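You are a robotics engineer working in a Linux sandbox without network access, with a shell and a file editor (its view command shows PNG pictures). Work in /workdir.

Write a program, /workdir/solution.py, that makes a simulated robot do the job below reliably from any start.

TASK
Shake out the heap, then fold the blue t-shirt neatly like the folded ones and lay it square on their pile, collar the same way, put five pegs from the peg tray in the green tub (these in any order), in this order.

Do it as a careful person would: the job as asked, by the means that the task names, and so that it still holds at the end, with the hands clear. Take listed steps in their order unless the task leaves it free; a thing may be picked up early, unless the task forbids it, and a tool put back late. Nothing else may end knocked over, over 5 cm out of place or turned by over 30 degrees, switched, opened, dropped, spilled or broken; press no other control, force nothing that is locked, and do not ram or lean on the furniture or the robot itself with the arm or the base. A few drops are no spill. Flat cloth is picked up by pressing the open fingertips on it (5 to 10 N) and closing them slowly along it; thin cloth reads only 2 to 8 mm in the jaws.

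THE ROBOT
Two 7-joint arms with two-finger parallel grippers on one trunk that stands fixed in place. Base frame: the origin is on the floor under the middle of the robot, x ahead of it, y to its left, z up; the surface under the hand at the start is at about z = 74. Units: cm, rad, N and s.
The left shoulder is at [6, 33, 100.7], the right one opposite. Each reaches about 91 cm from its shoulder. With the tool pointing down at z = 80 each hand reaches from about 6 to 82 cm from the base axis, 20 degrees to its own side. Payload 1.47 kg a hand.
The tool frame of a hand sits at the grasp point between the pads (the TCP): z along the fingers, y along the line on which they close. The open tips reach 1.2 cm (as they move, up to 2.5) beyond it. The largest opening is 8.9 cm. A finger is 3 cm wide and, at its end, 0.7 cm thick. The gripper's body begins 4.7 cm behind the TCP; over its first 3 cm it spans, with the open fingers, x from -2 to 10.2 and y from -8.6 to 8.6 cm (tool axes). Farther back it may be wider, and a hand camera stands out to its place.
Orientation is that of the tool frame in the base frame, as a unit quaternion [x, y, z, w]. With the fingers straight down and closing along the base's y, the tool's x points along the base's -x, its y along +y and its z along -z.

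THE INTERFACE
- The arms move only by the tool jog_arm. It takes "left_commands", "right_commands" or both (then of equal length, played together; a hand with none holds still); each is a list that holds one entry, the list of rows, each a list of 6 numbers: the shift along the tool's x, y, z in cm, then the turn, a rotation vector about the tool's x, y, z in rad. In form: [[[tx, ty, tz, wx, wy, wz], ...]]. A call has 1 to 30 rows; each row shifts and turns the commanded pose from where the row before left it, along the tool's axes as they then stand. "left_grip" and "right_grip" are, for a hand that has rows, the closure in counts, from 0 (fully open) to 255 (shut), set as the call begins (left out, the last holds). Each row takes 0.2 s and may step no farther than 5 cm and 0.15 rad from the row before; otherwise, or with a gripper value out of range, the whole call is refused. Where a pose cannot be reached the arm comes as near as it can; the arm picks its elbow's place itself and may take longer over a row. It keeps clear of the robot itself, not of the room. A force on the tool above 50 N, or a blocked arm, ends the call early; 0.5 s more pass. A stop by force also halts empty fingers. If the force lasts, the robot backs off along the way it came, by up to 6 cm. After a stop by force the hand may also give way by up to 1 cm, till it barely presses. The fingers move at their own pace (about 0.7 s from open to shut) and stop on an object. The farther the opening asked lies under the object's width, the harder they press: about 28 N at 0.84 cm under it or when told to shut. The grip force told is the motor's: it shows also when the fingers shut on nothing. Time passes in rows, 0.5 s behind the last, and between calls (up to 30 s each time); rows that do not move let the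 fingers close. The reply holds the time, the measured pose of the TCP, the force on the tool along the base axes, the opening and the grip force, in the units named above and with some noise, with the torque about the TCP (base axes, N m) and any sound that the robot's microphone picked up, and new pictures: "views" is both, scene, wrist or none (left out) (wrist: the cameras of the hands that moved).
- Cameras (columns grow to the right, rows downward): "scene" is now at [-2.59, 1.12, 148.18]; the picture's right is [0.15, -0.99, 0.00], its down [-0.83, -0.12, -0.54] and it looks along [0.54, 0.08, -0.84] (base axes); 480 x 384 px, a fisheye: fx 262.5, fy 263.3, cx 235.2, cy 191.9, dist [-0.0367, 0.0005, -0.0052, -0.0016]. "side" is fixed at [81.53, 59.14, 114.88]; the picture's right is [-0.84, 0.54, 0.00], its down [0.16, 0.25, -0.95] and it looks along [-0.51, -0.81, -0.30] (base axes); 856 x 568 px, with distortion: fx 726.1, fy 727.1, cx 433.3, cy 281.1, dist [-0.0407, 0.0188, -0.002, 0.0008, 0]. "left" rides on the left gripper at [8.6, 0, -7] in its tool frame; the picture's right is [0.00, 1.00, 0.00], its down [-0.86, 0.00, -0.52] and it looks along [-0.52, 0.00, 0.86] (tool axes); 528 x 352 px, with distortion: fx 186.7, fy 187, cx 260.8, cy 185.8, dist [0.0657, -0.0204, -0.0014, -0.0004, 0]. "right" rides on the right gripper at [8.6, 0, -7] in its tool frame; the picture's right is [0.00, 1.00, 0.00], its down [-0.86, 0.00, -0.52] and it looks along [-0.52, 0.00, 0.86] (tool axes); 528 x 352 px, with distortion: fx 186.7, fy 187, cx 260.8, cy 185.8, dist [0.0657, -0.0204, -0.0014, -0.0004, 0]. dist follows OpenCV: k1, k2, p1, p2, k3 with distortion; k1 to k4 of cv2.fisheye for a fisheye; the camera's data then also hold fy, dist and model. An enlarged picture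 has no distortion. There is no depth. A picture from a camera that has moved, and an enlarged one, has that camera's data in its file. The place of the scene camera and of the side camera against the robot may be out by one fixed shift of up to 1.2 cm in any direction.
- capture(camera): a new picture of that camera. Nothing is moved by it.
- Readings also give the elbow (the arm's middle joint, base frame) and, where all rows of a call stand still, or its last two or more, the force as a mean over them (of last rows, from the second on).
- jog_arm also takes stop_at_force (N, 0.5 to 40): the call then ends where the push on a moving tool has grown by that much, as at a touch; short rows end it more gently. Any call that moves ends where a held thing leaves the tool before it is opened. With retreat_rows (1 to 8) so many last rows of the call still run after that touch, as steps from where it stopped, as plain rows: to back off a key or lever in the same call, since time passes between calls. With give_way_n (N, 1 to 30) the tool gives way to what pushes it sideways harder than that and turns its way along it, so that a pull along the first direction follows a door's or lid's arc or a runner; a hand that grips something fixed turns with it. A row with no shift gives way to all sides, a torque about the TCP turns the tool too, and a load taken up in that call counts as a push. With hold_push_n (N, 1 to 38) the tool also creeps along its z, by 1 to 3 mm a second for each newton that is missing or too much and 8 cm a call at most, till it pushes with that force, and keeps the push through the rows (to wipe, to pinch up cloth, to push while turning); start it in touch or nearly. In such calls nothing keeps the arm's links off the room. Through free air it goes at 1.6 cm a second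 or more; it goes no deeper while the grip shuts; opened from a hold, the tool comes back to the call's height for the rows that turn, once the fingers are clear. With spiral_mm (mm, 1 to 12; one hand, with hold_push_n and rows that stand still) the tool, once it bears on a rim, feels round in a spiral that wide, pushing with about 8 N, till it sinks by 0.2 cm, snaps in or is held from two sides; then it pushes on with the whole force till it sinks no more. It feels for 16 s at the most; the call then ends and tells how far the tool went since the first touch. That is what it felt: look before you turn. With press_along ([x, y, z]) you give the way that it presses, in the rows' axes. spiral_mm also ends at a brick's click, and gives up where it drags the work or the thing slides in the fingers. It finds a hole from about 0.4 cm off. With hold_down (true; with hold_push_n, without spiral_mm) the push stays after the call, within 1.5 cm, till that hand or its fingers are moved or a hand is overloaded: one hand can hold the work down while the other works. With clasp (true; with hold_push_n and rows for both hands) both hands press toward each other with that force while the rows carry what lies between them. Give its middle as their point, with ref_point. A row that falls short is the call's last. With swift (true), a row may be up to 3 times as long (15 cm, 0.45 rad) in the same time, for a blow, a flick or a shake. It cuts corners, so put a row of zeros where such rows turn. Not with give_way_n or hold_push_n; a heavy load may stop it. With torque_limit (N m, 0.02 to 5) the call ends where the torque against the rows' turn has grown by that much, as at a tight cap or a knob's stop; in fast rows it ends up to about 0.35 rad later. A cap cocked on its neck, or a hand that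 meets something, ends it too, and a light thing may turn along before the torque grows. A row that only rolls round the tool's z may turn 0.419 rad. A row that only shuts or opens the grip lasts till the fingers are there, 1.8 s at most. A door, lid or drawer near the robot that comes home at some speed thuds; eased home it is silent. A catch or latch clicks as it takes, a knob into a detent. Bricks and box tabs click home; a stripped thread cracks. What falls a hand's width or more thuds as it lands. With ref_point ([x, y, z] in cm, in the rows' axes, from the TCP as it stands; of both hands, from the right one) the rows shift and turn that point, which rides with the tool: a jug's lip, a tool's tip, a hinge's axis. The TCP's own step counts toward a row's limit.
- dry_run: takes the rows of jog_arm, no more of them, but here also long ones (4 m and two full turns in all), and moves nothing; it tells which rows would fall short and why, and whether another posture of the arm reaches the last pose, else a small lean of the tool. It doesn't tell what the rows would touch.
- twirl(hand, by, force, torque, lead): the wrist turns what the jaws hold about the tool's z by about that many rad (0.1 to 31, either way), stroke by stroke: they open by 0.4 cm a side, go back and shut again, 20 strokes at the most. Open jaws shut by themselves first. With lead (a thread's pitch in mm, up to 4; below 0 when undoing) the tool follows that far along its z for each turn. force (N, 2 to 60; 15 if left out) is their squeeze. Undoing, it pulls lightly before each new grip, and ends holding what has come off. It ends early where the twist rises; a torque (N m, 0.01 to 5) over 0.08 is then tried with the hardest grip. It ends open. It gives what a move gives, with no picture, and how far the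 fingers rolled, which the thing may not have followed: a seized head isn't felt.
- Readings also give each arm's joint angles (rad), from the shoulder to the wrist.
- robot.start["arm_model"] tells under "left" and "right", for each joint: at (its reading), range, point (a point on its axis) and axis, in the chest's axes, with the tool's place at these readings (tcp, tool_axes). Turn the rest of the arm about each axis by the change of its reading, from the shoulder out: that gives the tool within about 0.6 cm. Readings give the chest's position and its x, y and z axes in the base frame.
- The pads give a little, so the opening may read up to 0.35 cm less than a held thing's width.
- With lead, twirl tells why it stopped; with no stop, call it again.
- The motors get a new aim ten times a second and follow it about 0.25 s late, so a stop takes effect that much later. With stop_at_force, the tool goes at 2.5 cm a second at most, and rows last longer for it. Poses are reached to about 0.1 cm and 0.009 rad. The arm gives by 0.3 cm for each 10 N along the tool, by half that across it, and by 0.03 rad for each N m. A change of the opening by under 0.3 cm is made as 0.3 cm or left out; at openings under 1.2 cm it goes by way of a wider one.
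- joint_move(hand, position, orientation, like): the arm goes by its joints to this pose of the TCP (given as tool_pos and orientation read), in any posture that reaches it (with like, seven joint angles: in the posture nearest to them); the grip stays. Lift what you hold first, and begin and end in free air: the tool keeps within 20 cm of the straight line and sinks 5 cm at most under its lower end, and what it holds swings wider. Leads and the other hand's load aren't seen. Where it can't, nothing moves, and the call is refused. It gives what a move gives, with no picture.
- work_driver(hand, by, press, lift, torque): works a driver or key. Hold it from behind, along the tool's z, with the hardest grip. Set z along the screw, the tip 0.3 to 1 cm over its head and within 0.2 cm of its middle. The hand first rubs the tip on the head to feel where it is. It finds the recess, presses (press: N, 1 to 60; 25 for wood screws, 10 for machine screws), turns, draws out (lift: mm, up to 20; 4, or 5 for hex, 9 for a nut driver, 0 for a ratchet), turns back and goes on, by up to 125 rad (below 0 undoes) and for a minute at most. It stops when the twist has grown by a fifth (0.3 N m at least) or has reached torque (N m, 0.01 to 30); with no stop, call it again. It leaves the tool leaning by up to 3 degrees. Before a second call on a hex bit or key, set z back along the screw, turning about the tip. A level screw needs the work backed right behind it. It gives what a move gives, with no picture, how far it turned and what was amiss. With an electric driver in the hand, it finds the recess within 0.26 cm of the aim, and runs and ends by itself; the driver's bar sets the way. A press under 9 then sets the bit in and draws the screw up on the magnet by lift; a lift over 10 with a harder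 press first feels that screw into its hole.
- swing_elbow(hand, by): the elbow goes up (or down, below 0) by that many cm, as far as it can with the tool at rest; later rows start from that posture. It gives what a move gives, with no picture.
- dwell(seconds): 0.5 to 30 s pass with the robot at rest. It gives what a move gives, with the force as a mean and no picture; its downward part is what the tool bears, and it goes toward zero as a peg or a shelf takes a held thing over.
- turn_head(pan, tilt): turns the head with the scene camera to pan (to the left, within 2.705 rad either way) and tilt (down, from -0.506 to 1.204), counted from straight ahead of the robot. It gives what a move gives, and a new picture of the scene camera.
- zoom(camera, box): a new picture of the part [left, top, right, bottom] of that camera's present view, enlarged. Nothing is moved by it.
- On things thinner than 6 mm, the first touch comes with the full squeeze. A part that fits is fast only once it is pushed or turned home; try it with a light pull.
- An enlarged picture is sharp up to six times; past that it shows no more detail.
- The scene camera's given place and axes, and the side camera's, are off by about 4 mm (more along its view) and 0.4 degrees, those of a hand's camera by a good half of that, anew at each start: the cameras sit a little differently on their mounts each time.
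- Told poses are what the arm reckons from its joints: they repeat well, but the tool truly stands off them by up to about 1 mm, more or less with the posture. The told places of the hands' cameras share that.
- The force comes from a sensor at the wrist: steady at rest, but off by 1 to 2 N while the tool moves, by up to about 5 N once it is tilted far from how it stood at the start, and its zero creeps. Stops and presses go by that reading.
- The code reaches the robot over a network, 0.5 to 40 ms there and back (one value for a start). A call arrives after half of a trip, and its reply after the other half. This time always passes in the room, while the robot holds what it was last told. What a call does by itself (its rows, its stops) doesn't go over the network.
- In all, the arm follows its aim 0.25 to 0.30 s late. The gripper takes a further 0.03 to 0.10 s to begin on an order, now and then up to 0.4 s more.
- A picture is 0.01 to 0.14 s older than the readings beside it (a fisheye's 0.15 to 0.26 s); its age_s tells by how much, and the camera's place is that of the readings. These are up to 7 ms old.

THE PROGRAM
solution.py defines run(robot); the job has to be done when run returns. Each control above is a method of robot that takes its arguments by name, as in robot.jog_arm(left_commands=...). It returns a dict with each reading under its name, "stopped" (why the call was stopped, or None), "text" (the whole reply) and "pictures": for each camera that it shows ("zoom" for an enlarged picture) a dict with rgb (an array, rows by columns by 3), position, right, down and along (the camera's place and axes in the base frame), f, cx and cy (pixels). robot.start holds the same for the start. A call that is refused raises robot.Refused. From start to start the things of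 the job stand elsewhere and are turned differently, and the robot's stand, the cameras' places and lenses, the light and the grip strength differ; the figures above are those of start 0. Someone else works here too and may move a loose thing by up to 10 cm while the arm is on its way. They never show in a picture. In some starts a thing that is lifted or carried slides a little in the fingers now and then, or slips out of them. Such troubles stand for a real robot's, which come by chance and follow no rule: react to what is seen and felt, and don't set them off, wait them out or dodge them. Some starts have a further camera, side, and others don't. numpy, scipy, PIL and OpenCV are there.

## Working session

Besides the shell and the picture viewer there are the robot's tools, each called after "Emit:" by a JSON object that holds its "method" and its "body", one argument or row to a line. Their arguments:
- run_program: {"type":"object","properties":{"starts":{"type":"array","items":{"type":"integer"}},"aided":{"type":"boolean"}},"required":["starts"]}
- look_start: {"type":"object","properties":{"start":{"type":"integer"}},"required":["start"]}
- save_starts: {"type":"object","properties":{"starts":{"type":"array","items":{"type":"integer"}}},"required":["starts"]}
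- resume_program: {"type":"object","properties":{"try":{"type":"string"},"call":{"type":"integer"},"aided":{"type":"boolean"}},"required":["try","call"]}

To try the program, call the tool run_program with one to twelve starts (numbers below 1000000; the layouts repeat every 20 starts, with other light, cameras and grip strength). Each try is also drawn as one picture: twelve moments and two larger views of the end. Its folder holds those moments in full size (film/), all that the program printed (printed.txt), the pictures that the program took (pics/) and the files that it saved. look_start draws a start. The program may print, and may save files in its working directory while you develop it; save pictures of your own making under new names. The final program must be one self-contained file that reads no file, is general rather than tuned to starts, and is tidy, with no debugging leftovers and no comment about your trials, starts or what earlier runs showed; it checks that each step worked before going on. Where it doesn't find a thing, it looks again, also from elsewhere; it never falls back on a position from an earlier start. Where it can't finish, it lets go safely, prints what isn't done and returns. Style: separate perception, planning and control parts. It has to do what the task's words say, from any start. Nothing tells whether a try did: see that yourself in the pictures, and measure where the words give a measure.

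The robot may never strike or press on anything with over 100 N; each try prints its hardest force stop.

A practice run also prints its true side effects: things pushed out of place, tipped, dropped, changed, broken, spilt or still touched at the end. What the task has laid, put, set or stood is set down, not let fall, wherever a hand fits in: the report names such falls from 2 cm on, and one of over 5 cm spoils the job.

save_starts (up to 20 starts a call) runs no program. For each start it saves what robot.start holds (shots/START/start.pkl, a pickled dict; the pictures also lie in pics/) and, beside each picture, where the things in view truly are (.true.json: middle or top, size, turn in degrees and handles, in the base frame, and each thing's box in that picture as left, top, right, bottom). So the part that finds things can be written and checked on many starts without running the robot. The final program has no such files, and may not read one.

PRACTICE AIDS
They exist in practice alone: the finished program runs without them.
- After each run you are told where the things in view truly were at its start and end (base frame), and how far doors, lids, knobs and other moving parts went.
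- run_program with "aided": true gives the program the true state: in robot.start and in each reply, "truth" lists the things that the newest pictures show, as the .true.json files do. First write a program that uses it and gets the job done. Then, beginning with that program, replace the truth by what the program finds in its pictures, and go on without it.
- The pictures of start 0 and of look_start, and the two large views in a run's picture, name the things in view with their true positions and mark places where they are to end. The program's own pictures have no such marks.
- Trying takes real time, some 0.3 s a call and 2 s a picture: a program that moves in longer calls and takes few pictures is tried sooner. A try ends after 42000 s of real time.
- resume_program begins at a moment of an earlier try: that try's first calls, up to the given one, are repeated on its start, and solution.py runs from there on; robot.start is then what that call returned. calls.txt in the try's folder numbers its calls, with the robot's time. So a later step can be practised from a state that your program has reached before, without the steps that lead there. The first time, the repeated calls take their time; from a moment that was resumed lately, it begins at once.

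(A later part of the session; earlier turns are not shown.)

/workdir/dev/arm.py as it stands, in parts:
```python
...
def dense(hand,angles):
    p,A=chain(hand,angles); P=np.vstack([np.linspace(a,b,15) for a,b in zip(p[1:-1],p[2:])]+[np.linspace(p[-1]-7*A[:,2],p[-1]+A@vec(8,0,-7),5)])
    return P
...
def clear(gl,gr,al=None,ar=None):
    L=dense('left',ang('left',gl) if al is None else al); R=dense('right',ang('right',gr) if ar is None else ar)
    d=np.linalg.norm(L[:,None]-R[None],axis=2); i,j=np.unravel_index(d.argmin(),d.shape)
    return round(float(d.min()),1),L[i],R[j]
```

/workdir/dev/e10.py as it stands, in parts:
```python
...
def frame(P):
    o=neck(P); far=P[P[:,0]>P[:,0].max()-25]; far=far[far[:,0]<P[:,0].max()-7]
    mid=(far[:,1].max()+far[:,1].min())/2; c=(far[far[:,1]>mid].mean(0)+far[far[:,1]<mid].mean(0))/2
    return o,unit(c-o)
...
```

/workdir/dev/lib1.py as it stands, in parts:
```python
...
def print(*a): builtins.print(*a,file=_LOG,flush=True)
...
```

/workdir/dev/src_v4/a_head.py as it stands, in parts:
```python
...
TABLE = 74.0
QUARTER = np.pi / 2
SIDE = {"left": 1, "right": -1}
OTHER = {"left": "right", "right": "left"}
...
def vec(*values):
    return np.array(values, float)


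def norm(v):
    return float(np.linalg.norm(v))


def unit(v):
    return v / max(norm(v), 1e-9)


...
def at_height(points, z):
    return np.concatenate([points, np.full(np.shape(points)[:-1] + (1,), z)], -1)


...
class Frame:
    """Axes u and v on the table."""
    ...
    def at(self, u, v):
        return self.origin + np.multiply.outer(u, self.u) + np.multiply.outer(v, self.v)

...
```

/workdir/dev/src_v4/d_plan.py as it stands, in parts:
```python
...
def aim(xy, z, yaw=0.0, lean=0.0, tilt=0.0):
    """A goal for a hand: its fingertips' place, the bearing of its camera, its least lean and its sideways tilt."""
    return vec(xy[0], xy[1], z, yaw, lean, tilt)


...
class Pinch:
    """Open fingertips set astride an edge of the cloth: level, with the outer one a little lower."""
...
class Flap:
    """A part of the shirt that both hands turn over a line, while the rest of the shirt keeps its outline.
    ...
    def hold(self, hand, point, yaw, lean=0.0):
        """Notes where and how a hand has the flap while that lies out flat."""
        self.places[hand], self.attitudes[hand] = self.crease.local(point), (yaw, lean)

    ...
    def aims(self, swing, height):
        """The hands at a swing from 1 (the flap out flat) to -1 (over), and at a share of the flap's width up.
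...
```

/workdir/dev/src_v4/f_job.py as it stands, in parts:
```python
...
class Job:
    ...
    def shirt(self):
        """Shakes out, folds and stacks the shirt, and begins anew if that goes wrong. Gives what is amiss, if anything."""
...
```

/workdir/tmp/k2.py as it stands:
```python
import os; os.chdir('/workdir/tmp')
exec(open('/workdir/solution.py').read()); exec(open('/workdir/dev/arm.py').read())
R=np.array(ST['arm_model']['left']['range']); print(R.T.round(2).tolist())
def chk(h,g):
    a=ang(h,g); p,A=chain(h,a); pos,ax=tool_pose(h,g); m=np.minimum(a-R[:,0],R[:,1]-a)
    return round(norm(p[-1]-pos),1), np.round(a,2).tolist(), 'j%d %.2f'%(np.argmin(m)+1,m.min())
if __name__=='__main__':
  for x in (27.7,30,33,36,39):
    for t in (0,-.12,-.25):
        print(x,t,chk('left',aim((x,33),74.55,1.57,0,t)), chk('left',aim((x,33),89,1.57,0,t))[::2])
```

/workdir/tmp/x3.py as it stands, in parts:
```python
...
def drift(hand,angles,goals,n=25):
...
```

View /workdir/tmp/a.png

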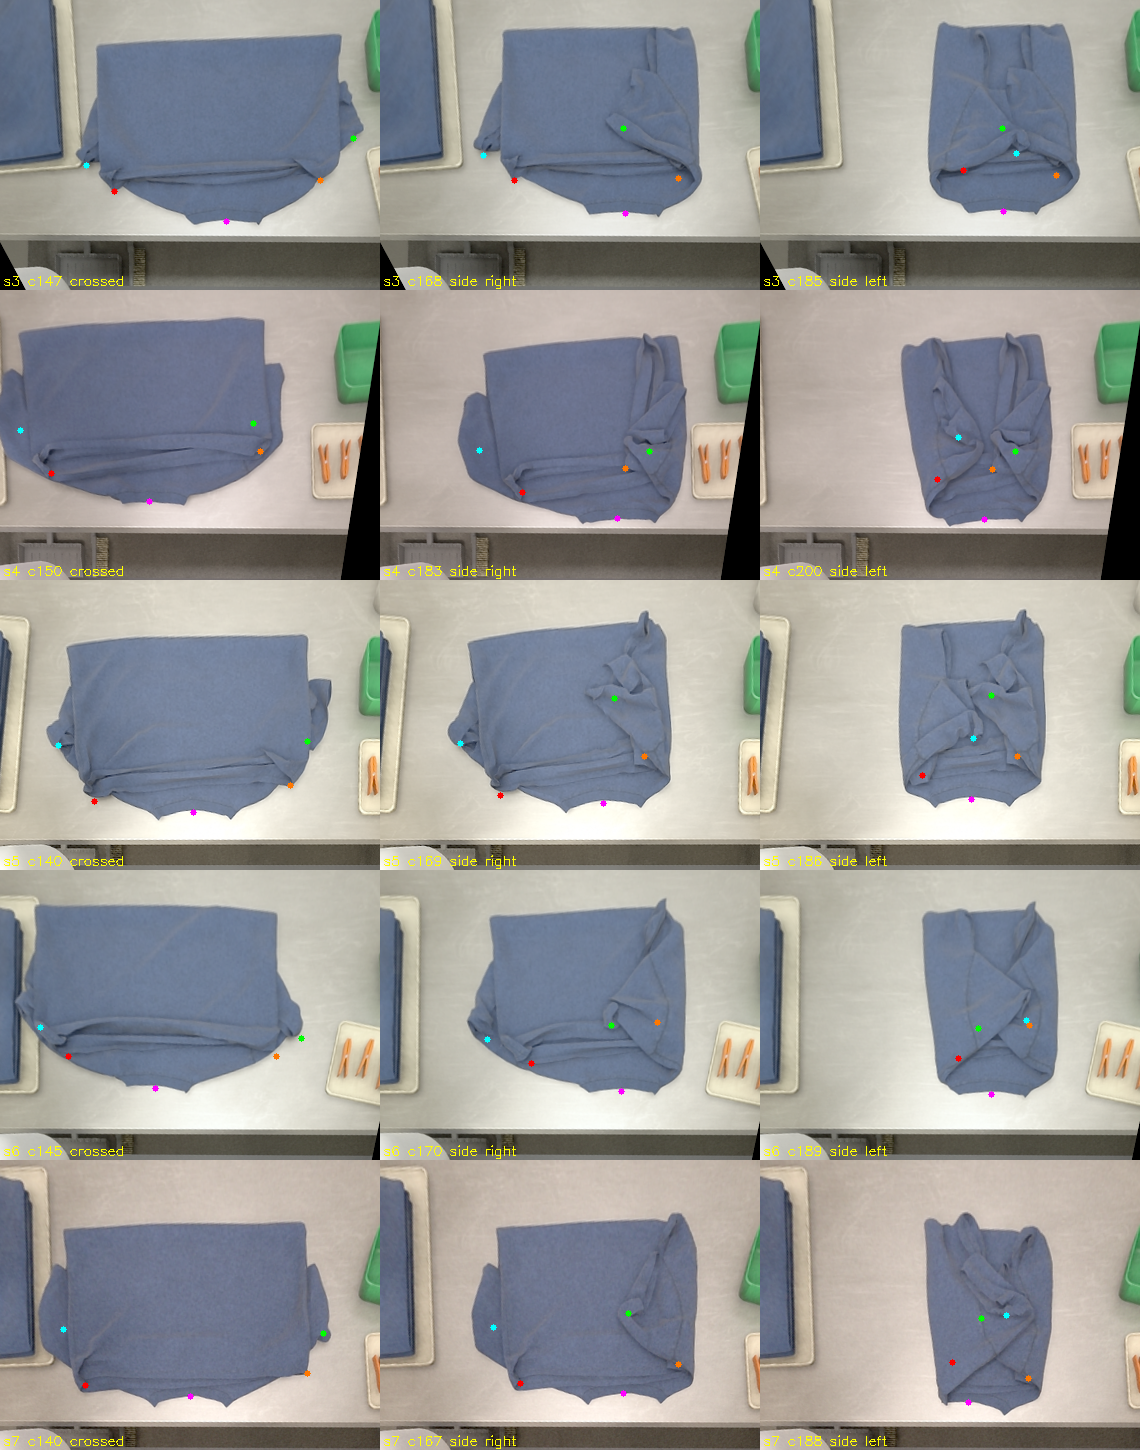

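```bash
cd /workdir
cat > tmp/x8.py <<'EOF'
exec(open('/workdir/tmp/x3.py').read().split("if __name__=='__main__':\n  for pt")[0])
CAM=vec(-2.6,1.1,148)
def hidden(points,al,ar):
    P=np.vstack([dense('left',al),dense('right',ar)]); r=np.where(np.r_[np.arange(len(P)//2),np.arange(len(P)//2)]<75,7,4)
    rays=at_height(points,75)-CAM; rays/=np.linalg.norm(rays,axis=1,keepdims=True)
    d=np.linalg.norm(np.cross(rays[:,None],(P-CAM)[None]),axis=2); return (d<r).any(1)
def sim(hand,cx,cy,lean,su,sv,offset,seed=None,shift=0,verbose=False):
    side=SIDE[hand]; o=OTHER[hand]; frame=Frame((cx,cy),0.05)
    corner=Pinch(hand,frame.at(33.6,side*22.4),side*frame.v,yaw=frame.yaw,opening=4.4,z=TABLE+.3)
    sl=Pinch(o,frame.at(su,side*sv),unit(side*frame.v-0.5*frame.u),opening=4.4,lean=lean)
    flap=Flap(frame,Frame((0,side*offset),side*QUARTER),(0,1),2)
    flap.hold(hand,corner.point-1.8*corner.outward,*corner.aim[3:5]); flap.hold(o,sl.point+4*unit(side*frame.v+.25*frame.u),*sl.aim[3:5])
    path=[{hand:corner.aim+vec(0,0,15,0,0,0),o:sl.aim+vec(0,0,12.4,0,0,0)},{hand:corner.aim,o:sl.aim},flap.aims(1,0.2)]
    if shift:
        path.append({h:g+vec(0,-shift,8,0,0,0) for h,g in flap.aims(1,0).items()}); flap.shirt=Frame(frame.origin-[0,shift],frame.yaw)
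    path+=[flap.aims(*a) for a in ((0,.85),(-.55,.5),(-1,.12))]
    A={}
    for h in SIDE:
        s=ang(h,path[0][h]) if h==hand or seed is None else seed(h,path[1][h],path[0][h])
        A[h]=[s]+drift(h,s,[p[h] for p in path],12)
    cl=[clear(None,None,a,b)[0] for a,b in zip(A['left'],A['right'])]
    rest=np.array([(u,-side*(23.3 if u>10 else 7+1.6*u)) for u in range(0,36,2)]+[(36,-side*v) for v in range(0,23,2)]+[(0,-side*v) for v in range(0,7,2)],float)
    crease=np.array([(u,side*offset) for u in range(7,35,2)],float)
    v1=1-hidden(frame.at(*rest.T),A['left'][2],A['right'][2]).mean(); v2=1-hidden(flap.shirt.at(*rest.T),A['left'][-1],A['right'][-1]).mean(); v3=1-hidden(flap.shirt.at(*crease.T),A['left'][-1],A['right'][-1]).mean()
    m=min(np.minimum(np.array(A[h])-R[:,0],R[:,1]-np.array(A[h])).min() for h in SIDE)
    return f'r{sl.radius:.0f} clear {min(cl)} vis {v1:.2f} {v2:.2f} {v3:.2f} margin {m:.2f} j {np.round(A[o][1],1)} end {np.round(A[o][-1],1)}'
if __name__=='__main__':
  for lean in (0.65,0.5,0.35):
    print('lean',lean)
    for cx,cy,su,sv in ((30,0,15,26),(30,8,14,25),(28,12,12,23),(31,17,15,26),(26,17,12,23)):
        print('  R',cx,cy,sim('right',cx,cy,lean,su,sv,9.6,shift=max(cy-6,0)))
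    for cx,cy,su,sv in ((30,-3,15,28),(26,-3,12,26),(30,6,15,28),(26,3,12,26)):
        print('  L',cx,cy,sim('left',cx,cy,lean,su,sv,14.5))
EOF
sed -i 's/^if __name__==.__main__.:\n  for pt//' tmp/x8.py; python3 tmp/x8.py
```

```text
[[-3.05, -2.02, -3.05, -0.05, -3.05, -1.66, -3.05], [3.05, 2.06, 3.05, 3.16, 3.05, 3.11, 3.05]]
lean 0.65
  R 30 0 r71 clear 17.4 vis 0.35 0.38 1.00 margin 0.60 j [ 0.8  0.8  0.2  1.6 -1.4  0.3  1.4] end [-0.   0.1  0.5  2.6 -0.3  0.2  1.7]
  R 30 8 r63 clear 17.4 vis 0.41 0.38 1.00 margin 0.57 j [ 0.6  0.7  0.3  1.9 -1.8  0.3  1.8] end [-0.4  0.1  0.8  2.6 -0.2  0.3  1.4]
  R 28 12 r56 clear 18.0 vis 0.47 0.38 1.00 margin 0.58 j [ 0.1  0.6  0.8  2.2 -2.   0.5  1.9] end [-1.   0.3  1.5  2.6 -0.6  0.5  1.8]
  R 31 17 r58 clear 16.5 vis 0.47 0.41 1.00 margin 0.59 j [ 0.3  0.6  0.5  2.1 -1.9  0.4  1.9] end [-0.6  0.1  0.9  2.6 -0.4  0.3  1.4]
  R 26 17 r51 clear 18.0 vis 0.29 0.32 1.00 margin -0.49 j [-1.3 -0.7  2.2  2.6 -0.3 -0.4  0.9] end [-2.8  0.   3.4  2.6  0.   0.5  1.4]
  L 30 -3 r70 clear 17.6 vis 0.32 0.35 1.00 margin 0.69 j [ 0.8  0.8  0.2  1.7 -1.5  0.3  1.5] end [ 0.2  0.2  0.4  2.5 -0.7  0.   2. ]
  L 26 -3 r64 clear 18.6 vis 0.38 0.38 1.00 margin 0.62 j [ 0.6  0.7  0.5  1.9 -1.8  0.4  1.7] end [-0.2  0.2  0.9  2.5 -0.6  0.2  2. ]
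  L 30 6 r77 clear 17.4 vis 0.24 0.62 1.00 margin 0.73 j [ 0.9  1.   0.3  1.3 -1.2  0.4  1.1] end [ 1.   0.4 -0.3  2.4 -0.8 -0.3  2.3]
  L 26 3 r70 clear 19.0 vis 0.32 0.53 1.00 margin 0.51 j [ 0.8  0.8  0.4  1.7 -1.6  0.4  1.5] end [ 0.3  0.3  0.4  2.4 -0.8  0.1  2.4]
lean 0.5
  R 30 0 r71 clear 16.0 vis 0.35 0.38 1.00 margin 0.66 j [ 0.7  0.8  0.3  1.6 -1.   0.4  1. ] end [ 0.2  0.1  0.4  2.5 -0.2  0.3  1.6]
  R 30 8 r63 clear 17.1 vis 0.41 0.38 1.00 margin 0.61 j [ 0.7  0.6  0.2  1.9 -1.2  0.3  1.2] end [-0.   0.1  0.5  2.5 -0.1  0.4  1.4]
  R 28 12 r56 clear 17.9 vis 0.44 0.32 1.00 margin 0.58 j [ 0.5  0.5  0.4  2.1 -1.5  0.3  1.5] end [-0.2  0.   0.8  2.6 -0.1  0.4  1.4]
  R 31 17 r58 clear 16.3 vis 0.41 0.44 1.00 margin 0.63 j [ 0.6  0.5  0.2  2.1 -1.4  0.2  1.4] end [-0.1  0.1  0.5  2.5 -0.2  0.3  1.2]
  R 26 17 r51 clear 17.9 vis 0.44 0.32 1.00 margin 0.56 j [ 0.2  0.4  0.6  2.3 -1.7  0.3  1.7] end [-0.5 -0.   1.1  2.6  0.   0.5  1.3]
  L 30 -3 r70 clear 16.0 vis 0.32 0.32 1.00 margin 0.73 j [ 0.7  0.8  0.3  1.6 -1.   0.4  1. ] end [ 0.2  0.2  0.4  2.4 -0.3  0.2  1.6]
  L 26 -3 r64 clear 18.5 vis 0.35 0.29 1.00 margin 0.66 j [ 0.7  0.7  0.4  1.9 -1.2  0.4  1.2] end [ 0.2  0.2  0.6  2.5 -0.2  0.3  1.8]
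  L 30 6 r77 clear 14.8 vis 0.35 0.32 1.00 margin 0.86 j [ 0.8  1.1  0.4  1.2 -0.9  0.6  0.8] end [ 0.5  0.4  0.2  2.3 -0.5  0.   2. ]
  L 26 3 r70 clear 17.8 vis 0.32 0.35 1.00 margin 0.74 j [ 0.8  0.8  0.4  1.6 -1.1  0.4  1.1] end [ 0.4  0.2  0.4  2.4 -0.4  0.2  2. ]
lean 0.35
  R 30 0 r71 clear 13.4 vis 0.32 0.38 1.00 margin 0.72 j [ 0.7  0.9  0.4  1.4 -0.8  0.6  0.8] end [ 0.2  0.2  0.3  2.4 -0.1  0.4  1.5]
  R 30 8 r63 clear 14.6 vis 0.41 0.41 1.00 margin 0.66 j [ 0.6  0.7  0.3  1.8 -0.9  0.5  0.9] end [ 0.1  0.1  0.4  2.5 -0.1  0.4  1.3]
  R 28 12 r56 clear 16.3 vis 0.41 0.35 1.00 margin 0.61 j [ 0.5  0.5  0.4  2.1 -1.   0.4  1.1] end [ 0.1  0.   0.5  2.6 -0.   0.5  1.3]
  R 31 17 r58 clear 13.8 vis 0.44 0.44 1.00 margin 0.68 j [ 0.5  0.6  0.3  2.  -0.9  0.4  1. ] end [ 0.   0.1  0.4  2.5 -0.1  0.4  1.1]
  R 26 17 r51 clear 16.2 vis 0.44 0.35 1.00 margin 0.57 j [ 0.4  0.4  0.4  2.3 -1.1  0.3  1.2] end [ 0.   0.   0.5  2.6 -0.   0.5  1.3]
  L 30 -3 r70 clear 13.4 vis 0.29 0.35 1.00 margin 0.81 j [ 0.7  0.9  0.4  1.5 -0.8  0.6  0.8] end [ 0.2  0.3  0.4  2.3 -0.3  0.3  1.5]
  L 26 -3 r64 clear 16.2 vis 0.35 0.29 1.00 margin 0.72 j [ 0.7  0.7  0.4  1.8 -0.9  0.5  1. ] end [ 0.3  0.2  0.5  2.4 -0.2  0.4  1.7]
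  L 30 6 r77 clear 12.3 vis 0.35 0.35 1.00 margin 0.89 j [ 0.9  1.2  0.4  1.  -0.8  0.8  0.7] end [ 0.4  0.4  0.4  2.2 -0.4  0.3  1.8]
  L 26 3 r70 clear 15.4 vis 0.29 0.32 1.00 margin 0.82 j [ 0.8  0.9  0.5  1.5 -0.9  0.7  0.9] end [ 0.4  0.3  0.4  2.3 -0.3  0.3  1.9]
```

```bash
cd /workdir && wc -l dev/src/*.py && cat dev/src/a_head.py dev/src/b_cam.py
```

```text
  142 dev/src/a_head.py
  121 dev/src/b_cam.py
  273 dev/src/c_see.py
  287 dev/src/d_plan.py
  247 dev/src/e_ctl.py
  644 dev/src/f_job.py
 1714 total
"""Shakes out a t-shirt, folds it, lays it on the pile and puts five pegs in the tub.

Lengths are in cm and angles in rad. On a shirt, u runs from the collar to the hem and v to the left of that.
"""
from contextlib import suppress
from itertools import permutations

import cv2
import numpy as np
from scipy.ndimage import gaussian_filter1d
from scipy.optimize import least_squares
from scipy.spatial import cKDTree
from scipy.spatial.transform import Rotation
from scipy.stats import theilslopes
import time, json, builtins, sys  #DEV
np.set_printoptions(precision=1, suppress=True, linewidth=170)  #DEV
_LOG = open('log.txt', 'w'); _T0 = time.time()  #DEV
def _r(x): return round(float(x), 2) if isinstance(x, (float, np.floating)) else {k: _r(v) for k, v in x.items()} if isinstance(x, dict) else [_r(v) for v in x] if isinstance(x, (list, tuple)) else x  #DEV
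def log(*a): builtins.print(*[_r(x) for x in a], file=_LOG, flush=True)  #DEV

TABLE = 74.0
QUARTER = np.pi / 2
SIDE = {"left": 1, "right": -1}
OTHER = {"left": "right", "right": "left"}


class Trouble(Exception):
    """A step that could not be done."""


# ---------------------------------------------------------------- geometry

def vec(*values):
    return np.array(values, float)


def norm(v):
    return float(np.linalg.norm(v))


def unit(v):
    return v / max(norm(v), 1e-9)


def heading(angle):
    return vec(np.cos(angle), np.sin(angle))


def bearing(v):
    return float(np.arctan2(v[1], v[0]))


def leftward(v):
    return vec(-v[1], v[0])


def wrap(angle, period=2 * np.pi):
    return (angle + period / 2) % period - period / 2


def turn(rotvec):
    return Rotation.from_rotvec(rotvec).as_matrix()


def rotvec(matrix):
    return Rotation.from_matrix(matrix).as_rotvec()


def distances(points, point):
    return np.linalg.norm(points - point, axis=-1)


def at_height(points, z):
    return np.concatenate([points, np.full(np.shape(points)[:-1] + (1,), z)], -1)


def resample(points, step):
    """Points at equal distances along a closed polyline."""
    points = np.vstack([points, points[:1]])
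    run_length = np.r_[0, np.cumsum(np.linalg.norm(np.diff(points, axis=0), axis=1))]
    at = np.arange(0, run_length[-1], step)
    return np.column_stack([np.interp(at, run_length, column) for column in points.T])


def normals(outline, span):
    """The outward normals of an anticlockwise outline."""
    along = np.roll(outline, -span, 0) - np.roll(outline, span, 0)
    return along[:, ::-1] * [1, -1] / (np.linalg.norm(along, axis=1, keepdims=True) + 1e-9)


def bends(outline, span):
    """By how much an anticlockwise outline turns to the left at each point."""
    edge = outline @ [1, 1j]
    return np.angle((np.roll(edge, -span) - edge) * np.conj(edge - np.roll(edge, span)))


class Frame:
    """Axes u and v on the table."""

    def __init__(self, origin, yaw):
        self.origin, self.yaw = vec(*origin), float(yaw)
        self.u, self.v = heading(yaw), leftward(heading(yaw))

    def at(self, u, v):
        return self.origin + np.multiply.outer(u, self.u) + np.multiply.outer(v, self.v)

    def local(self, points):
        return (points - self.origin) @ np.column_stack([self.u, self.v])
    def __repr__(self): return f"<{self.origin} {np.degrees(self.yaw):.1f} {getattr(self, 'size', '')}>"  #DEV


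class Box(Frame):
    """A rectangle around its origin."""

    def __init__(self, origin, yaw, size):
        super().__init__(origin, yaw)
        self.size = vec(*size)

    @classmethod
    def around(cls, points):
        yaw = wrap(np.radians(cv2.minAreaRect(points.astype(np.float32))[2]), np.pi / 2)
        return cls.aligned(points, yaw)

    @classmethod
    def aligned(cls, points, yaw):
        frame = Frame((0, 0), yaw)
        local = frame.local(points)
        return cls(frame.at(*(local.min(0) + local.max(0)) / 2), yaw, np.ptp(local, axis=0))

    def lengthwise(self):
        """The same rectangle with u along its longer side."""
        return self if self.size[0] >= self.size[1] else Box(self.origin, self.yaw + QUARTER, self.size[::-1])

    def corners(self):
        return self.at(*(np.array([(1, 1), (-1, 1), (-1, -1), (1, -1)]) * self.size / 2).T)

    def gap(self, points):
        """How far the points lie outside; below 0 inside."""
        beyond = np.abs(self.local(points)) - self.size / 2
        return np.linalg.norm(np.maximum(beyond, 0), axis=-1) + np.minimum(beyond.max(-1), 0)



# -------------------------------------------------------------- perception

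class Picture:
    """A picture together with the geometry of the camera that took it."""

    def __init__(self, data, mount_error=np.zeros(6)):
        self.data, self.rgb = data, data["rgb"]
        self.place = np.array(data["position"], float) + mount_error[:3]
        self.axes = np.array([data["right"], data["down"], data["along"]], float) @ turn(mount_error[3:]).T
        self.focal = vec(data["f"], data.get("fy", data["f"]))
        self.centre = vec(data["cx"], data["cy"])
        self.dist = np.array(data.get("dist", [0] * 5), float)
        self.fisheye = data.get("model") == "fisheye"

    def project(self, points):
        c = (np.asarray(points, float) - self.place) @ self.axes.T
        k = self.dist
        if self.fisheye:
            r = np.hypot(c[..., 0], c[..., 1]) + 1e-9
            angle = np.arctan2(r, c[..., 2])
            gain = angle * np.polyval([k[3], k[2], k[1], k[0], 1], angle ** 2) / r
            x, y = c[..., 0] * gain, c[..., 1] * gain
        else:
            depth = np.maximum(c[..., 2], 1e-3)
            x, y = c[..., 0] / depth, c[..., 1] / depth
            r2 = np.minimum(x * x + y * y, 3.5)
            gain = np.polyval([k[4], k[1], k[0], 1], r2)
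            x, y = (x * gain + 2 * k[2] * x * y + k[3] * (r2 + 2 * x * x),
                    y * gain + 2 * k[3] * x * y + k[2] * (r2 + 2 * y * y))
        return np.stack([x, y], -1) * self.focal + self.centre

    def cast(self, points, z):
        """Where the lines of sight through these points reach a height."""
        rays = points - self.place
        return (self.place + rays * (z - self.place[2]) / rays[:, 2:])[:, :2]

    def hidden(self, points, rods):
        """Which of these points lie behind one of the rods."""
        rays = points - self.place
        rays /= np.linalg.norm(rays, axis=1, keepdims=True)
        behind = np.zeros(len(points), bool)
        for start, end, radius in rods:
            for ball in np.linspace(start, end, 12) - self.place:
                behind |= np.linalg.norm(np.cross(rays, ball), axis=1) < radius
        return behind

    def sample(self, points):
        """The colours seen at a grid of points, black where they are out of view."""
        uv = self.project(points).astype(np.float32)
        return cv2.remap(self.rgb, uv[..., 0], uv[..., 1], cv2.INTER_LINEAR)


class Plan:
    """A picture redrawn as seen from straight above, for things at one height."""

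    def __init__(self, picture, z, box, cell=0.2):
        self.x0, x1, self.y0, y1 = box
        self.cell = cell
        self.x, self.y = np.meshgrid(np.arange(self.x0, x1, cell), np.arange(self.y0, y1, cell), indexing="ij")
        self.rgb = picture.sample(np.stack([self.x, self.y, np.full_like(self.x, z)], -1))

    def points(self, mask):
        return np.column_stack([self.x[mask], self.y[mask]])

    def cells(self, points):
        return ((points - [self.x0, self.y0]) / self.cell)[..., ::-1].astype(np.float32)

    def values(self, image, points):
        cells = self.cells(points)
        flat = cells.reshape(-1, cells.shape[-2], 2)
        return cv2.remap(image, flat, None, cv2.INTER_LINEAR, borderMode=cv2.BORDER_REPLICATE).reshape(cells.shape[:-1])

    def cover(self, points, margin):
        """The mask of the hull of these points, grown by a margin."""
        hull = cv2.convexHull(self.cells(points).round().astype(np.int32))
        mask = cv2.fillConvexPoly(np.zeros(self.x.shape, np.uint8), hull, 1)
        return cv2.polylines(mask, [hull], True, 1, 1 + int(2 * margin / self.cell)) > 0

    def patches(self, mask, least):
        """The connected parts of a mask that have so many square cm, the largest first."""
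        count, labels, stats, _ = cv2.connectedComponentsWithStats(mask.astype(np.uint8))
        order = 1 + np.argsort(-stats[1:count, cv2.CC_STAT_AREA])
        return [labels == i for i in order if stats[i, cv2.CC_STAT_AREA] * self.cell ** 2 >= least]

    def outline(self, mask, step=0.5):
        """The outer edge of a patch, anticlockwise."""
        contours = cv2.findContours(mask.astype(np.uint8), cv2.RETR_EXTERNAL, cv2.CHAIN_APPROX_NONE)[0]
        edge = max(contours, key=len)[:, 0, ::-1] * self.cell + [self.x0, self.y0]
        if cv2.contourArea(edge.astype(np.float32), oriented=True) < 0:
            edge = edge[::-1]
        return resample(gaussian_filter1d(edge, 1.5, axis=0, mode="wrap"), step)


def tint(rgb, channel, against, blur=0.8):
    """How much one colour channel outweighs another, whatever the brightness and the picture's colour cast."""
    smooth = cv2.GaussianBlur(rgb.astype(np.float32), (0, 0), blur)
    ratio = np.log((smooth[..., channel] + 8) / (smooth[..., against] + 8))
    lit = (smooth.max(2) > 40) & (smooth.max(2) < 245)
    if lit.sum() < 50:
        return np.zeros_like(ratio)
    bright = lit & (smooth.mean(2) >= np.percentile(smooth.mean(2)[lit], 85))
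    return np.where(smooth.max(2) > 12, ratio - np.median(ratio[bright]), 0)


def blue_mask(rgb):
    return (tint(rgb, 2, 0) > 0.25) & (tint(rgb, 2, 1) > 0.1) & (rgb[..., 0] < 200)


def green_mask(rgb):
    return (tint(rgb, 1, 0) > 0.25) & (tint(rgb, 1, 2) > 0.08)


def orange_mask(rgb):
    return (tint(rgb, 0, 1) > 0.16) & (tint(rgb, 0, 2) > 0.35) & (rgb[..., 0] > 50)


def window(point, reach):
    return point[0] - reach, point[0] + reach, point[1] - reach, point[1] + reach
```

```bash
cd /workdir && cat dev/src/c_see.py
```

```text
WHOLE_TABLE = (20, 105, -72, 88)
TRAY_RIM, TUB_RIM, PEG_LEVEL = TABLE + 1.2, TABLE + 6, TABLE + 1.8

HALF_WIDTH = 23.3


class Room:
    """What stands on the table."""

    def __init__(self, edge, pile, top, tray, peg_tray, tub):
        self.edge, self.pile, self.top, self.tray, self.peg_tray, self.tub = edge, pile, top, tray, peg_tray, tub

    def clearance(self, points):
        """How far these points are from the trays, the tub and the table's edge."""
        gaps = [box.gap(points) for box in (self.tray, self.peg_tray, self.tub)]
        return np.min(gaps + [points[..., 0] - self.edge], 0)

    def free_strip(self):
        """From which y to which the table is free."""
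        return max(box.corners()[:, 1].max() for box in (self.peg_tray, self.tub)), self.tray.corners()[:, 1].min()


def find_table_edge(picture, y):
    """The x at which the bright table top ends toward the robot."""
    plan = Plan(picture, TABLE, (10, 40, y - 20, y + 20))
    light = np.log(plan.rgb.mean(2) + 10)
    rise = gaussian_filter1d(np.median(np.gradient(light, axis=0), axis=1), 1.5)
    peak = (rise >= np.roll(rise, 1)) & (rise >= np.roll(rise, -1)) & (rise > 0.35 * rise.max())
    return float(plan.x[peak, 0].max())


def find_pile(picture, top, box=WHOLE_TABLE):
    """The rectangle of the largest blue thing that fills one, with its outline."""
    plan = Plan(picture, top, box, 0.25)
    for patch in plan.patches(blue_mask(plan.rgb), 500):
        outline = plan.outline(patch)
        pile = Box.around(outline).lengthwise()
        if cv2.contourArea(outline.astype(np.float32)) > 0.78 * pile.size.prod():
            pile.outline = outline
            return pile
    return None


def find_tub(picture, box=WHOLE_TABLE):
    """The green tub's rim, with u across its narrow way."""
    plan = Plan(picture, TUB_RIM, box, 0.25)
    for patch in plan.patches(green_mask(plan.rgb), 60):
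        tub = Box.around(plan.points(patch))
        if tub.size[0] > tub.size[1]:
            tub = Box(tub.origin, wrap(tub.yaw + np.pi / 2, np.pi), tub.size[::-1])
        if tub.size[1] < 26:
            return tub
    return None


def find_pegs(picture, box=WHOLE_TABLE, cell=0.2):
    """The orange pegs, with u along each."""
    plan = Plan(picture, PEG_LEVEL, box, cell)
    mask = cv2.morphologyEx(orange_mask(plan.rgb).astype(np.uint8), cv2.MORPH_CLOSE, np.ones((3, 3), np.uint8))
    pegs = []
    for patch in plan.patches(mask, 3):
        points = plan.points(patch)
        along = np.linalg.svd(points - points.mean(0), full_matrices=False)[2][0]
        peg = Box.aligned(points, wrap(bearing(along), np.pi))
        if 4.5 < peg.size[0] < 11 and peg.size[1] < 5:
            pegs.append(peg)
    return pegs


def fit_tray(picture, guess, reach, turns, ends=True):
    """A cream tray near a guess, by the step in yellowness at its rim. Without ends only its sides are fitted."""
    plan = Plan(picture, TRAY_RIM, window(guess.origin, norm(guess.size) / 2 + reach + 1))
    yellow = tint(plan.rgb, 1, 2)
    yellow = np.where(blue_mask(plan.rgb) | orange_mask(plan.rgb) | green_mask(plan.rgb), np.nan, yellow)
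    shifts, along = np.arange(-reach, reach, 0.1)[:, None], np.linspace(-0.35, 0.35, 40)[None]
    best = -np.inf, guess
    for yaw in guess.yaw + np.arange(-turns, turns + 0.001, 0.01):
        frame, total, limits = Frame(guess.origin, yaw), 0, np.outer(guess.size / 2, [-1, 1])
        for axis, end in np.ndindex(2, 2):
            if axis == 0 and not ends:
                continue
            out = (guess.size[axis] / 2 + shifts) * (2 * end - 1)
            line = np.broadcast_arrays(out, along * guess.size[1 - axis])
            rows = plan.values(yellow, frame.at(*(line[::-1] if axis else line)))
            step = np.nan_to_num(np.clip(rows[:-6] - rows[6:], -0.06, 0.06)).mean(1)
            total += step.max()
            limits[axis, end] = out[np.argmax(gaussian_filter1d(step, 2)) + 3, 0]
        if total > best[0]:
            best = total, Box(frame.at(*limits.mean(1)), yaw, np.ptp(limits, axis=1))
    return best[1]


def find_linen_tray(picture, pile):
    return fit_tray(picture, Box(pile.origin, pile.yaw, pile.size + [2, 5.5]), 2.5, 0.05, ends=False)


def find_peg_tray(picture, pegs):
    row = Box.around(np.vstack([peg.corners() for peg in pegs]))
    return fit_tray(picture, Box(row.origin, row.yaw, row.size + [6, 3]), 2.5, 0.12)


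def outline_shift(picture, seen, true):
    """How far a thing's outline is seen off its true place, by the edges that face away from the camera."""
    outward = normals(true, 3)
    away = np.sum(outward * (true - picture.place[:2]), axis=1) > 0.15 * distances(true, picture.place[:2])
    true, outward, tree, shift = true[away], outward[away], cKDTree(seen), np.zeros(2)
    for tolerance in (4, 3, 2, 1, 0.7, 0.5):
        misfit = np.sum((seen[tree.query(true + shift)[1]] - true - shift) * outward, axis=1)
        near = np.abs(misfit) < tolerance
        shift += np.linalg.lstsq(outward[near], misfit[near], rcond=None)[0]
    return shift


def find_mount_error(picture, seen, true):
    """The least shift and turn of the head camera that bring places seen with it onto their true ones."""
    pixels = picture.project(seen)

    def misfit(error):
        off = Picture(picture.data, error).project(true) - pixels
        return np.r_[off.ravel() / 0.5, error[:3] / 0.8, error[3:] / 0.005]

    return least_squares(misfit, np.zeros(6), x_scale=[1] * 3 + [0.01] * 3).x


class Cloth:
    """The outline of the loose shirt, without the stretches where an arm or the pile hides it."""

    def __init__(self, picture, room, rods, z=TABLE + 0.6):
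        plan = Plan(picture, z, (room.edge - 12, 105, -50, 80), 0.25)
        corners = room.pile.corners()
        pile = np.vstack([picture.cast(at_height(corners, level), z) for level in (TABLE, room.top)])
        parts = plan.patches(blue_mask(plan.rgb) & ~plan.cover(pile, 0.9), 20)
        outlines = [plan.outline(part) for part in parts if plan.points(part)[:, 0].max() > room.edge + 3]
        if not outlines:
            raise Trouble("the shirt is not in sight")
        self.all, self.all_outward = np.vstack(outlines), np.vstack([normals(outline, 4) for outline in outlines])
        cut = plan.cover(pile, 1.6) | (cv2.erode(plan.rgb.max(2), np.ones((7, 7))) == 0)
        self.sure = ~picture.hidden(at_height(self.all, z), rods) & (plan.values(np.float32(cut), self.all) < 0.5)
        if self.sure.sum() < 20:
            raise Trouble("the shirt is hidden")
        self.points, self.outward = self.all[self.sure], self.all_outward[self.sure]
        self.sharp_bend, self.bend, self.broad_bend = (
            np.hstack([bends(outline, span) for outline in outlines])[self.sure] for span in (3, 6, 34))
        self.middle = plan.points(parts[0]).mean(0)

    def tip(self, direction, near=None, within=5.0):
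        """The point that stands out farthest in a direction, or None."""
        points = self.points if near is None else self.points[distances(self.points, near) < within]
        return points[np.argmax(points @ direction)] if len(points) else None

    def pointing(self, tip):
        """The direction in which the cloth points at a tip."""
        return unit(tip - self.all[distances(self.all, tip) < 4].mean(0))

    def reach(self, frame, axis, sign, at, band=1.0):
        """How far the cloth reaches along one axis of a frame, at a place on the other; nan where it isn't seen."""
        local = frame.local(self.points)
        found = sign * local[np.abs(local[:, 1 - axis] - at) < band, axis]
        return float(found.max()) if len(found) else np.nan


def find_hem(cloth, held):
    """The hem's corners, by hand, if the shirt lies before the holding hands with a long, straight end. Else None."""
    free = cloth.points[cloth.points[:, 0] < held[0] - 12]
    if not len(free):
        return None
    corners = {hand: free[np.argmax(free @ [-1, 0.9 * side])] for hand, side in SIDE.items()}
    across = corners["left"] - corners["right"]
    width, depth = norm(across), held[0] - max(corner[0] for corner in corners.values())
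    if not 34 < width < 51 or depth < 25 or abs(bearing(across) - QUARTER) > 0.28:
        return None
    end = Frame(corners["right"], bearing(leftward(across)))
    bulge = [cloth.reach(end, 0, 1, -v) for v in np.linspace(2, width - 2, 15)]
    return corners if -1.5 < np.nanmin(bulge) and np.nanmax(bulge) < 4.8 else None


def hung_by_sleeve(cloth, held, hand):
    """Whether a hand has the tip of a sleeve rather than the neck, by how deep the shirt hung on its side."""
    return cloth.reach(Frame(held, 0), 0, -1, 8 * SIDE[hand], 1.5) > 26.7


def find_collar(cloth, frame, within):
    """The point midway between the neck's two corners, near a frame's origin. Else None."""
    sharp = (cloth.sharp_bend > 0.5) & (distances(cloth.points, frame.origin) < within + 8)
    corners = list(zip(cloth.points[sharp], cloth.sharp_bend[sharp]))
    best = 0, None
    for (left, one), (right, other) in permutations(corners, 2):
        neck = Frame((left + right) / 2, bearing(left - right) - QUARTER)
        if 12 < norm(left - right) < 16 and abs(wrap(neck.yaw - frame.yaw)) < 0.35 \
                and norm(neck.origin - frame.origin) < within and one + other > best[0] \
                and all(-3.5 < cloth.reach(neck, 0, -1, v) < 0.3 for v in (-2.5, 2.5)):
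            best = one + other, neck.origin
    return best[1]


def find_body(cloth, lane):
    """The frame of a shirt whose upper part lies flat along a lane, by its neck and its sides. Else None."""
    collar = find_collar(cloth, lane, 11)
    log('   collar', collar)  #DEV
    if collar is None:
        return None
    frame = Frame(collar, lane.yaw)
    left, right = (cloth.reach(frame, 1, side, 35, 3) for side in (1, -1))
    left = left if left > 0 else 2 * HALF_WIDTH - right
    body = Frame(collar, bearing(frame.at(35, (left - right) / 2) - collar))
    folded_in = any(0 < cloth.reach(body, 1, side, 15, 6) < 24 for side in (1, -1))
    log('   body', body, 'width', left + right, 'shoulders', [cloth.reach(body, 1, side, 15, 6) for side in (1, -1)])  #DEV
    return body if 43.5 < left + right < 51 and not folded_in and abs(body.yaw - lane.yaw) < 0.2 else None


def find_edge(cloth, frame, axis, sign, places):
    """A straight edge of the folded shirt: how far it lies along an axis at 0 on the other, and its slope. Else None."""
    reach = np.array([cloth.reach(frame, axis, sign, at, 0.5) for at in places])
    seen = reach > (25 if axis == 0 else 8)
    if seen.sum() < 6:
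        return None
    slope, offset = theilslopes(reach[seen], places[seen], method="joint")[:2]
    return offset, slope


def find_folded(cloth, guess, across):
    """The frame of a shirt that is folded to its length, by its collar and by the given stretch of its far crease.

    What is hidden is taken from the guess.
    """
    collar = find_collar(cloth, guess, 5)
    frame = Frame(guess.origin if collar is None else collar, guess.yaw)
    crease = find_edge(cloth, frame, 0, 1, np.arange(*across))
    log('   located', collar, crease)  #DEV
    return Frame(frame.origin, frame.yaw - (np.clip(crease[1], -0.2, 0.2) if crease else 0))


def track(cloth, guess, pattern, within):
    """The frame in which a part of the outline that was seen before fits the cloth now, or else the guess."""
    tree, pivot, frame = cKDTree(cloth.points), pattern.mean(0), guess
    for tolerance in np.geomspace(within, 0.7, 8):
        points, centre = frame.at(*pattern.T), frame.at(*pivot)
        gap, nearest = tree.query(points)
        outward, near = cloth.outward[nearest], gap < tolerance
        misfit = np.sum((cloth.points[nearest] - points) * outward, axis=1)[near]
        lever = np.sum((points - centre)[:, ::-1] * [-1, 1] * outward, axis=1)
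        effect = np.column_stack([outward, lever / 15])[near]
        step = np.linalg.solve(effect.T @ effect + 2 * np.eye(3), effect.T @ misfit)
        turned = Frame(centre + step[:2], frame.yaw + step[2] / 15)
        frame = Frame(turned.at(*-pivot), turned.yaw)
    log('   track', frame, 'fit', int(near.sum()), 'of', len(gap), 'collar', find_collar(cloth, frame, 5))  #DEV
    return frame if near.sum() > 18 and norm(frame.origin - guess.origin) < 1.5 * within else guess


def find_packet(cloth, guess):
    """The rectangle of the folded shirt, with u from its collar to its crease. Else None."""
    sides = [find_edge(cloth, guess, 1, side, np.arange(8.0, 32)) for side in (1, -1)]
    if not all(sides):
        return None
    (left, one), (right, other) = sides
    frame = Frame(guess.at(0, (left - right) / 2), guess.yaw + (one - other) / 2)
    crease = find_edge(cloth, frame, 0, 1, np.arange(-5.0, 5))
    if not crease:
        return None
    near = -np.nanmean([cloth.reach(frame, 0, -1, v, 3) for v in (-7, 7)])
    return Box(frame.at((near + crease[0]) / 2, 0), frame.yaw, (crease[0] - near, left + right + 20 * (one + other)))


def scoop_contrast(picture, collar):
    """How clearly the seam of a neck that is cut deep, as at a shirt's front, shows in this frame."""
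    plan = Plan(picture, TABLE + 0.8, window(collar.at(6, 0), 17), 0.1)
    light = np.log(plan.rgb.mean(2).astype(np.float32) + 5)
    seams = np.clip(cv2.GaussianBlur(light, (0, 0), 4.5) - cv2.GaussianBlur(light, (0, 0), 1.2), -0.05, 0.05)
    depth, middle, bend, v = np.meshgrid(np.arange(5.5, 11, 0.1), np.arange(-2, 2.1, 0.5), np.arange(0.05, 0.13, 0.01),
                                         np.linspace(-6, 6, 40), indexing="ij")
    return float(plan.values(seams, collar.at(depth - bend * v ** 2, middle + v)).mean(-1).max())
```

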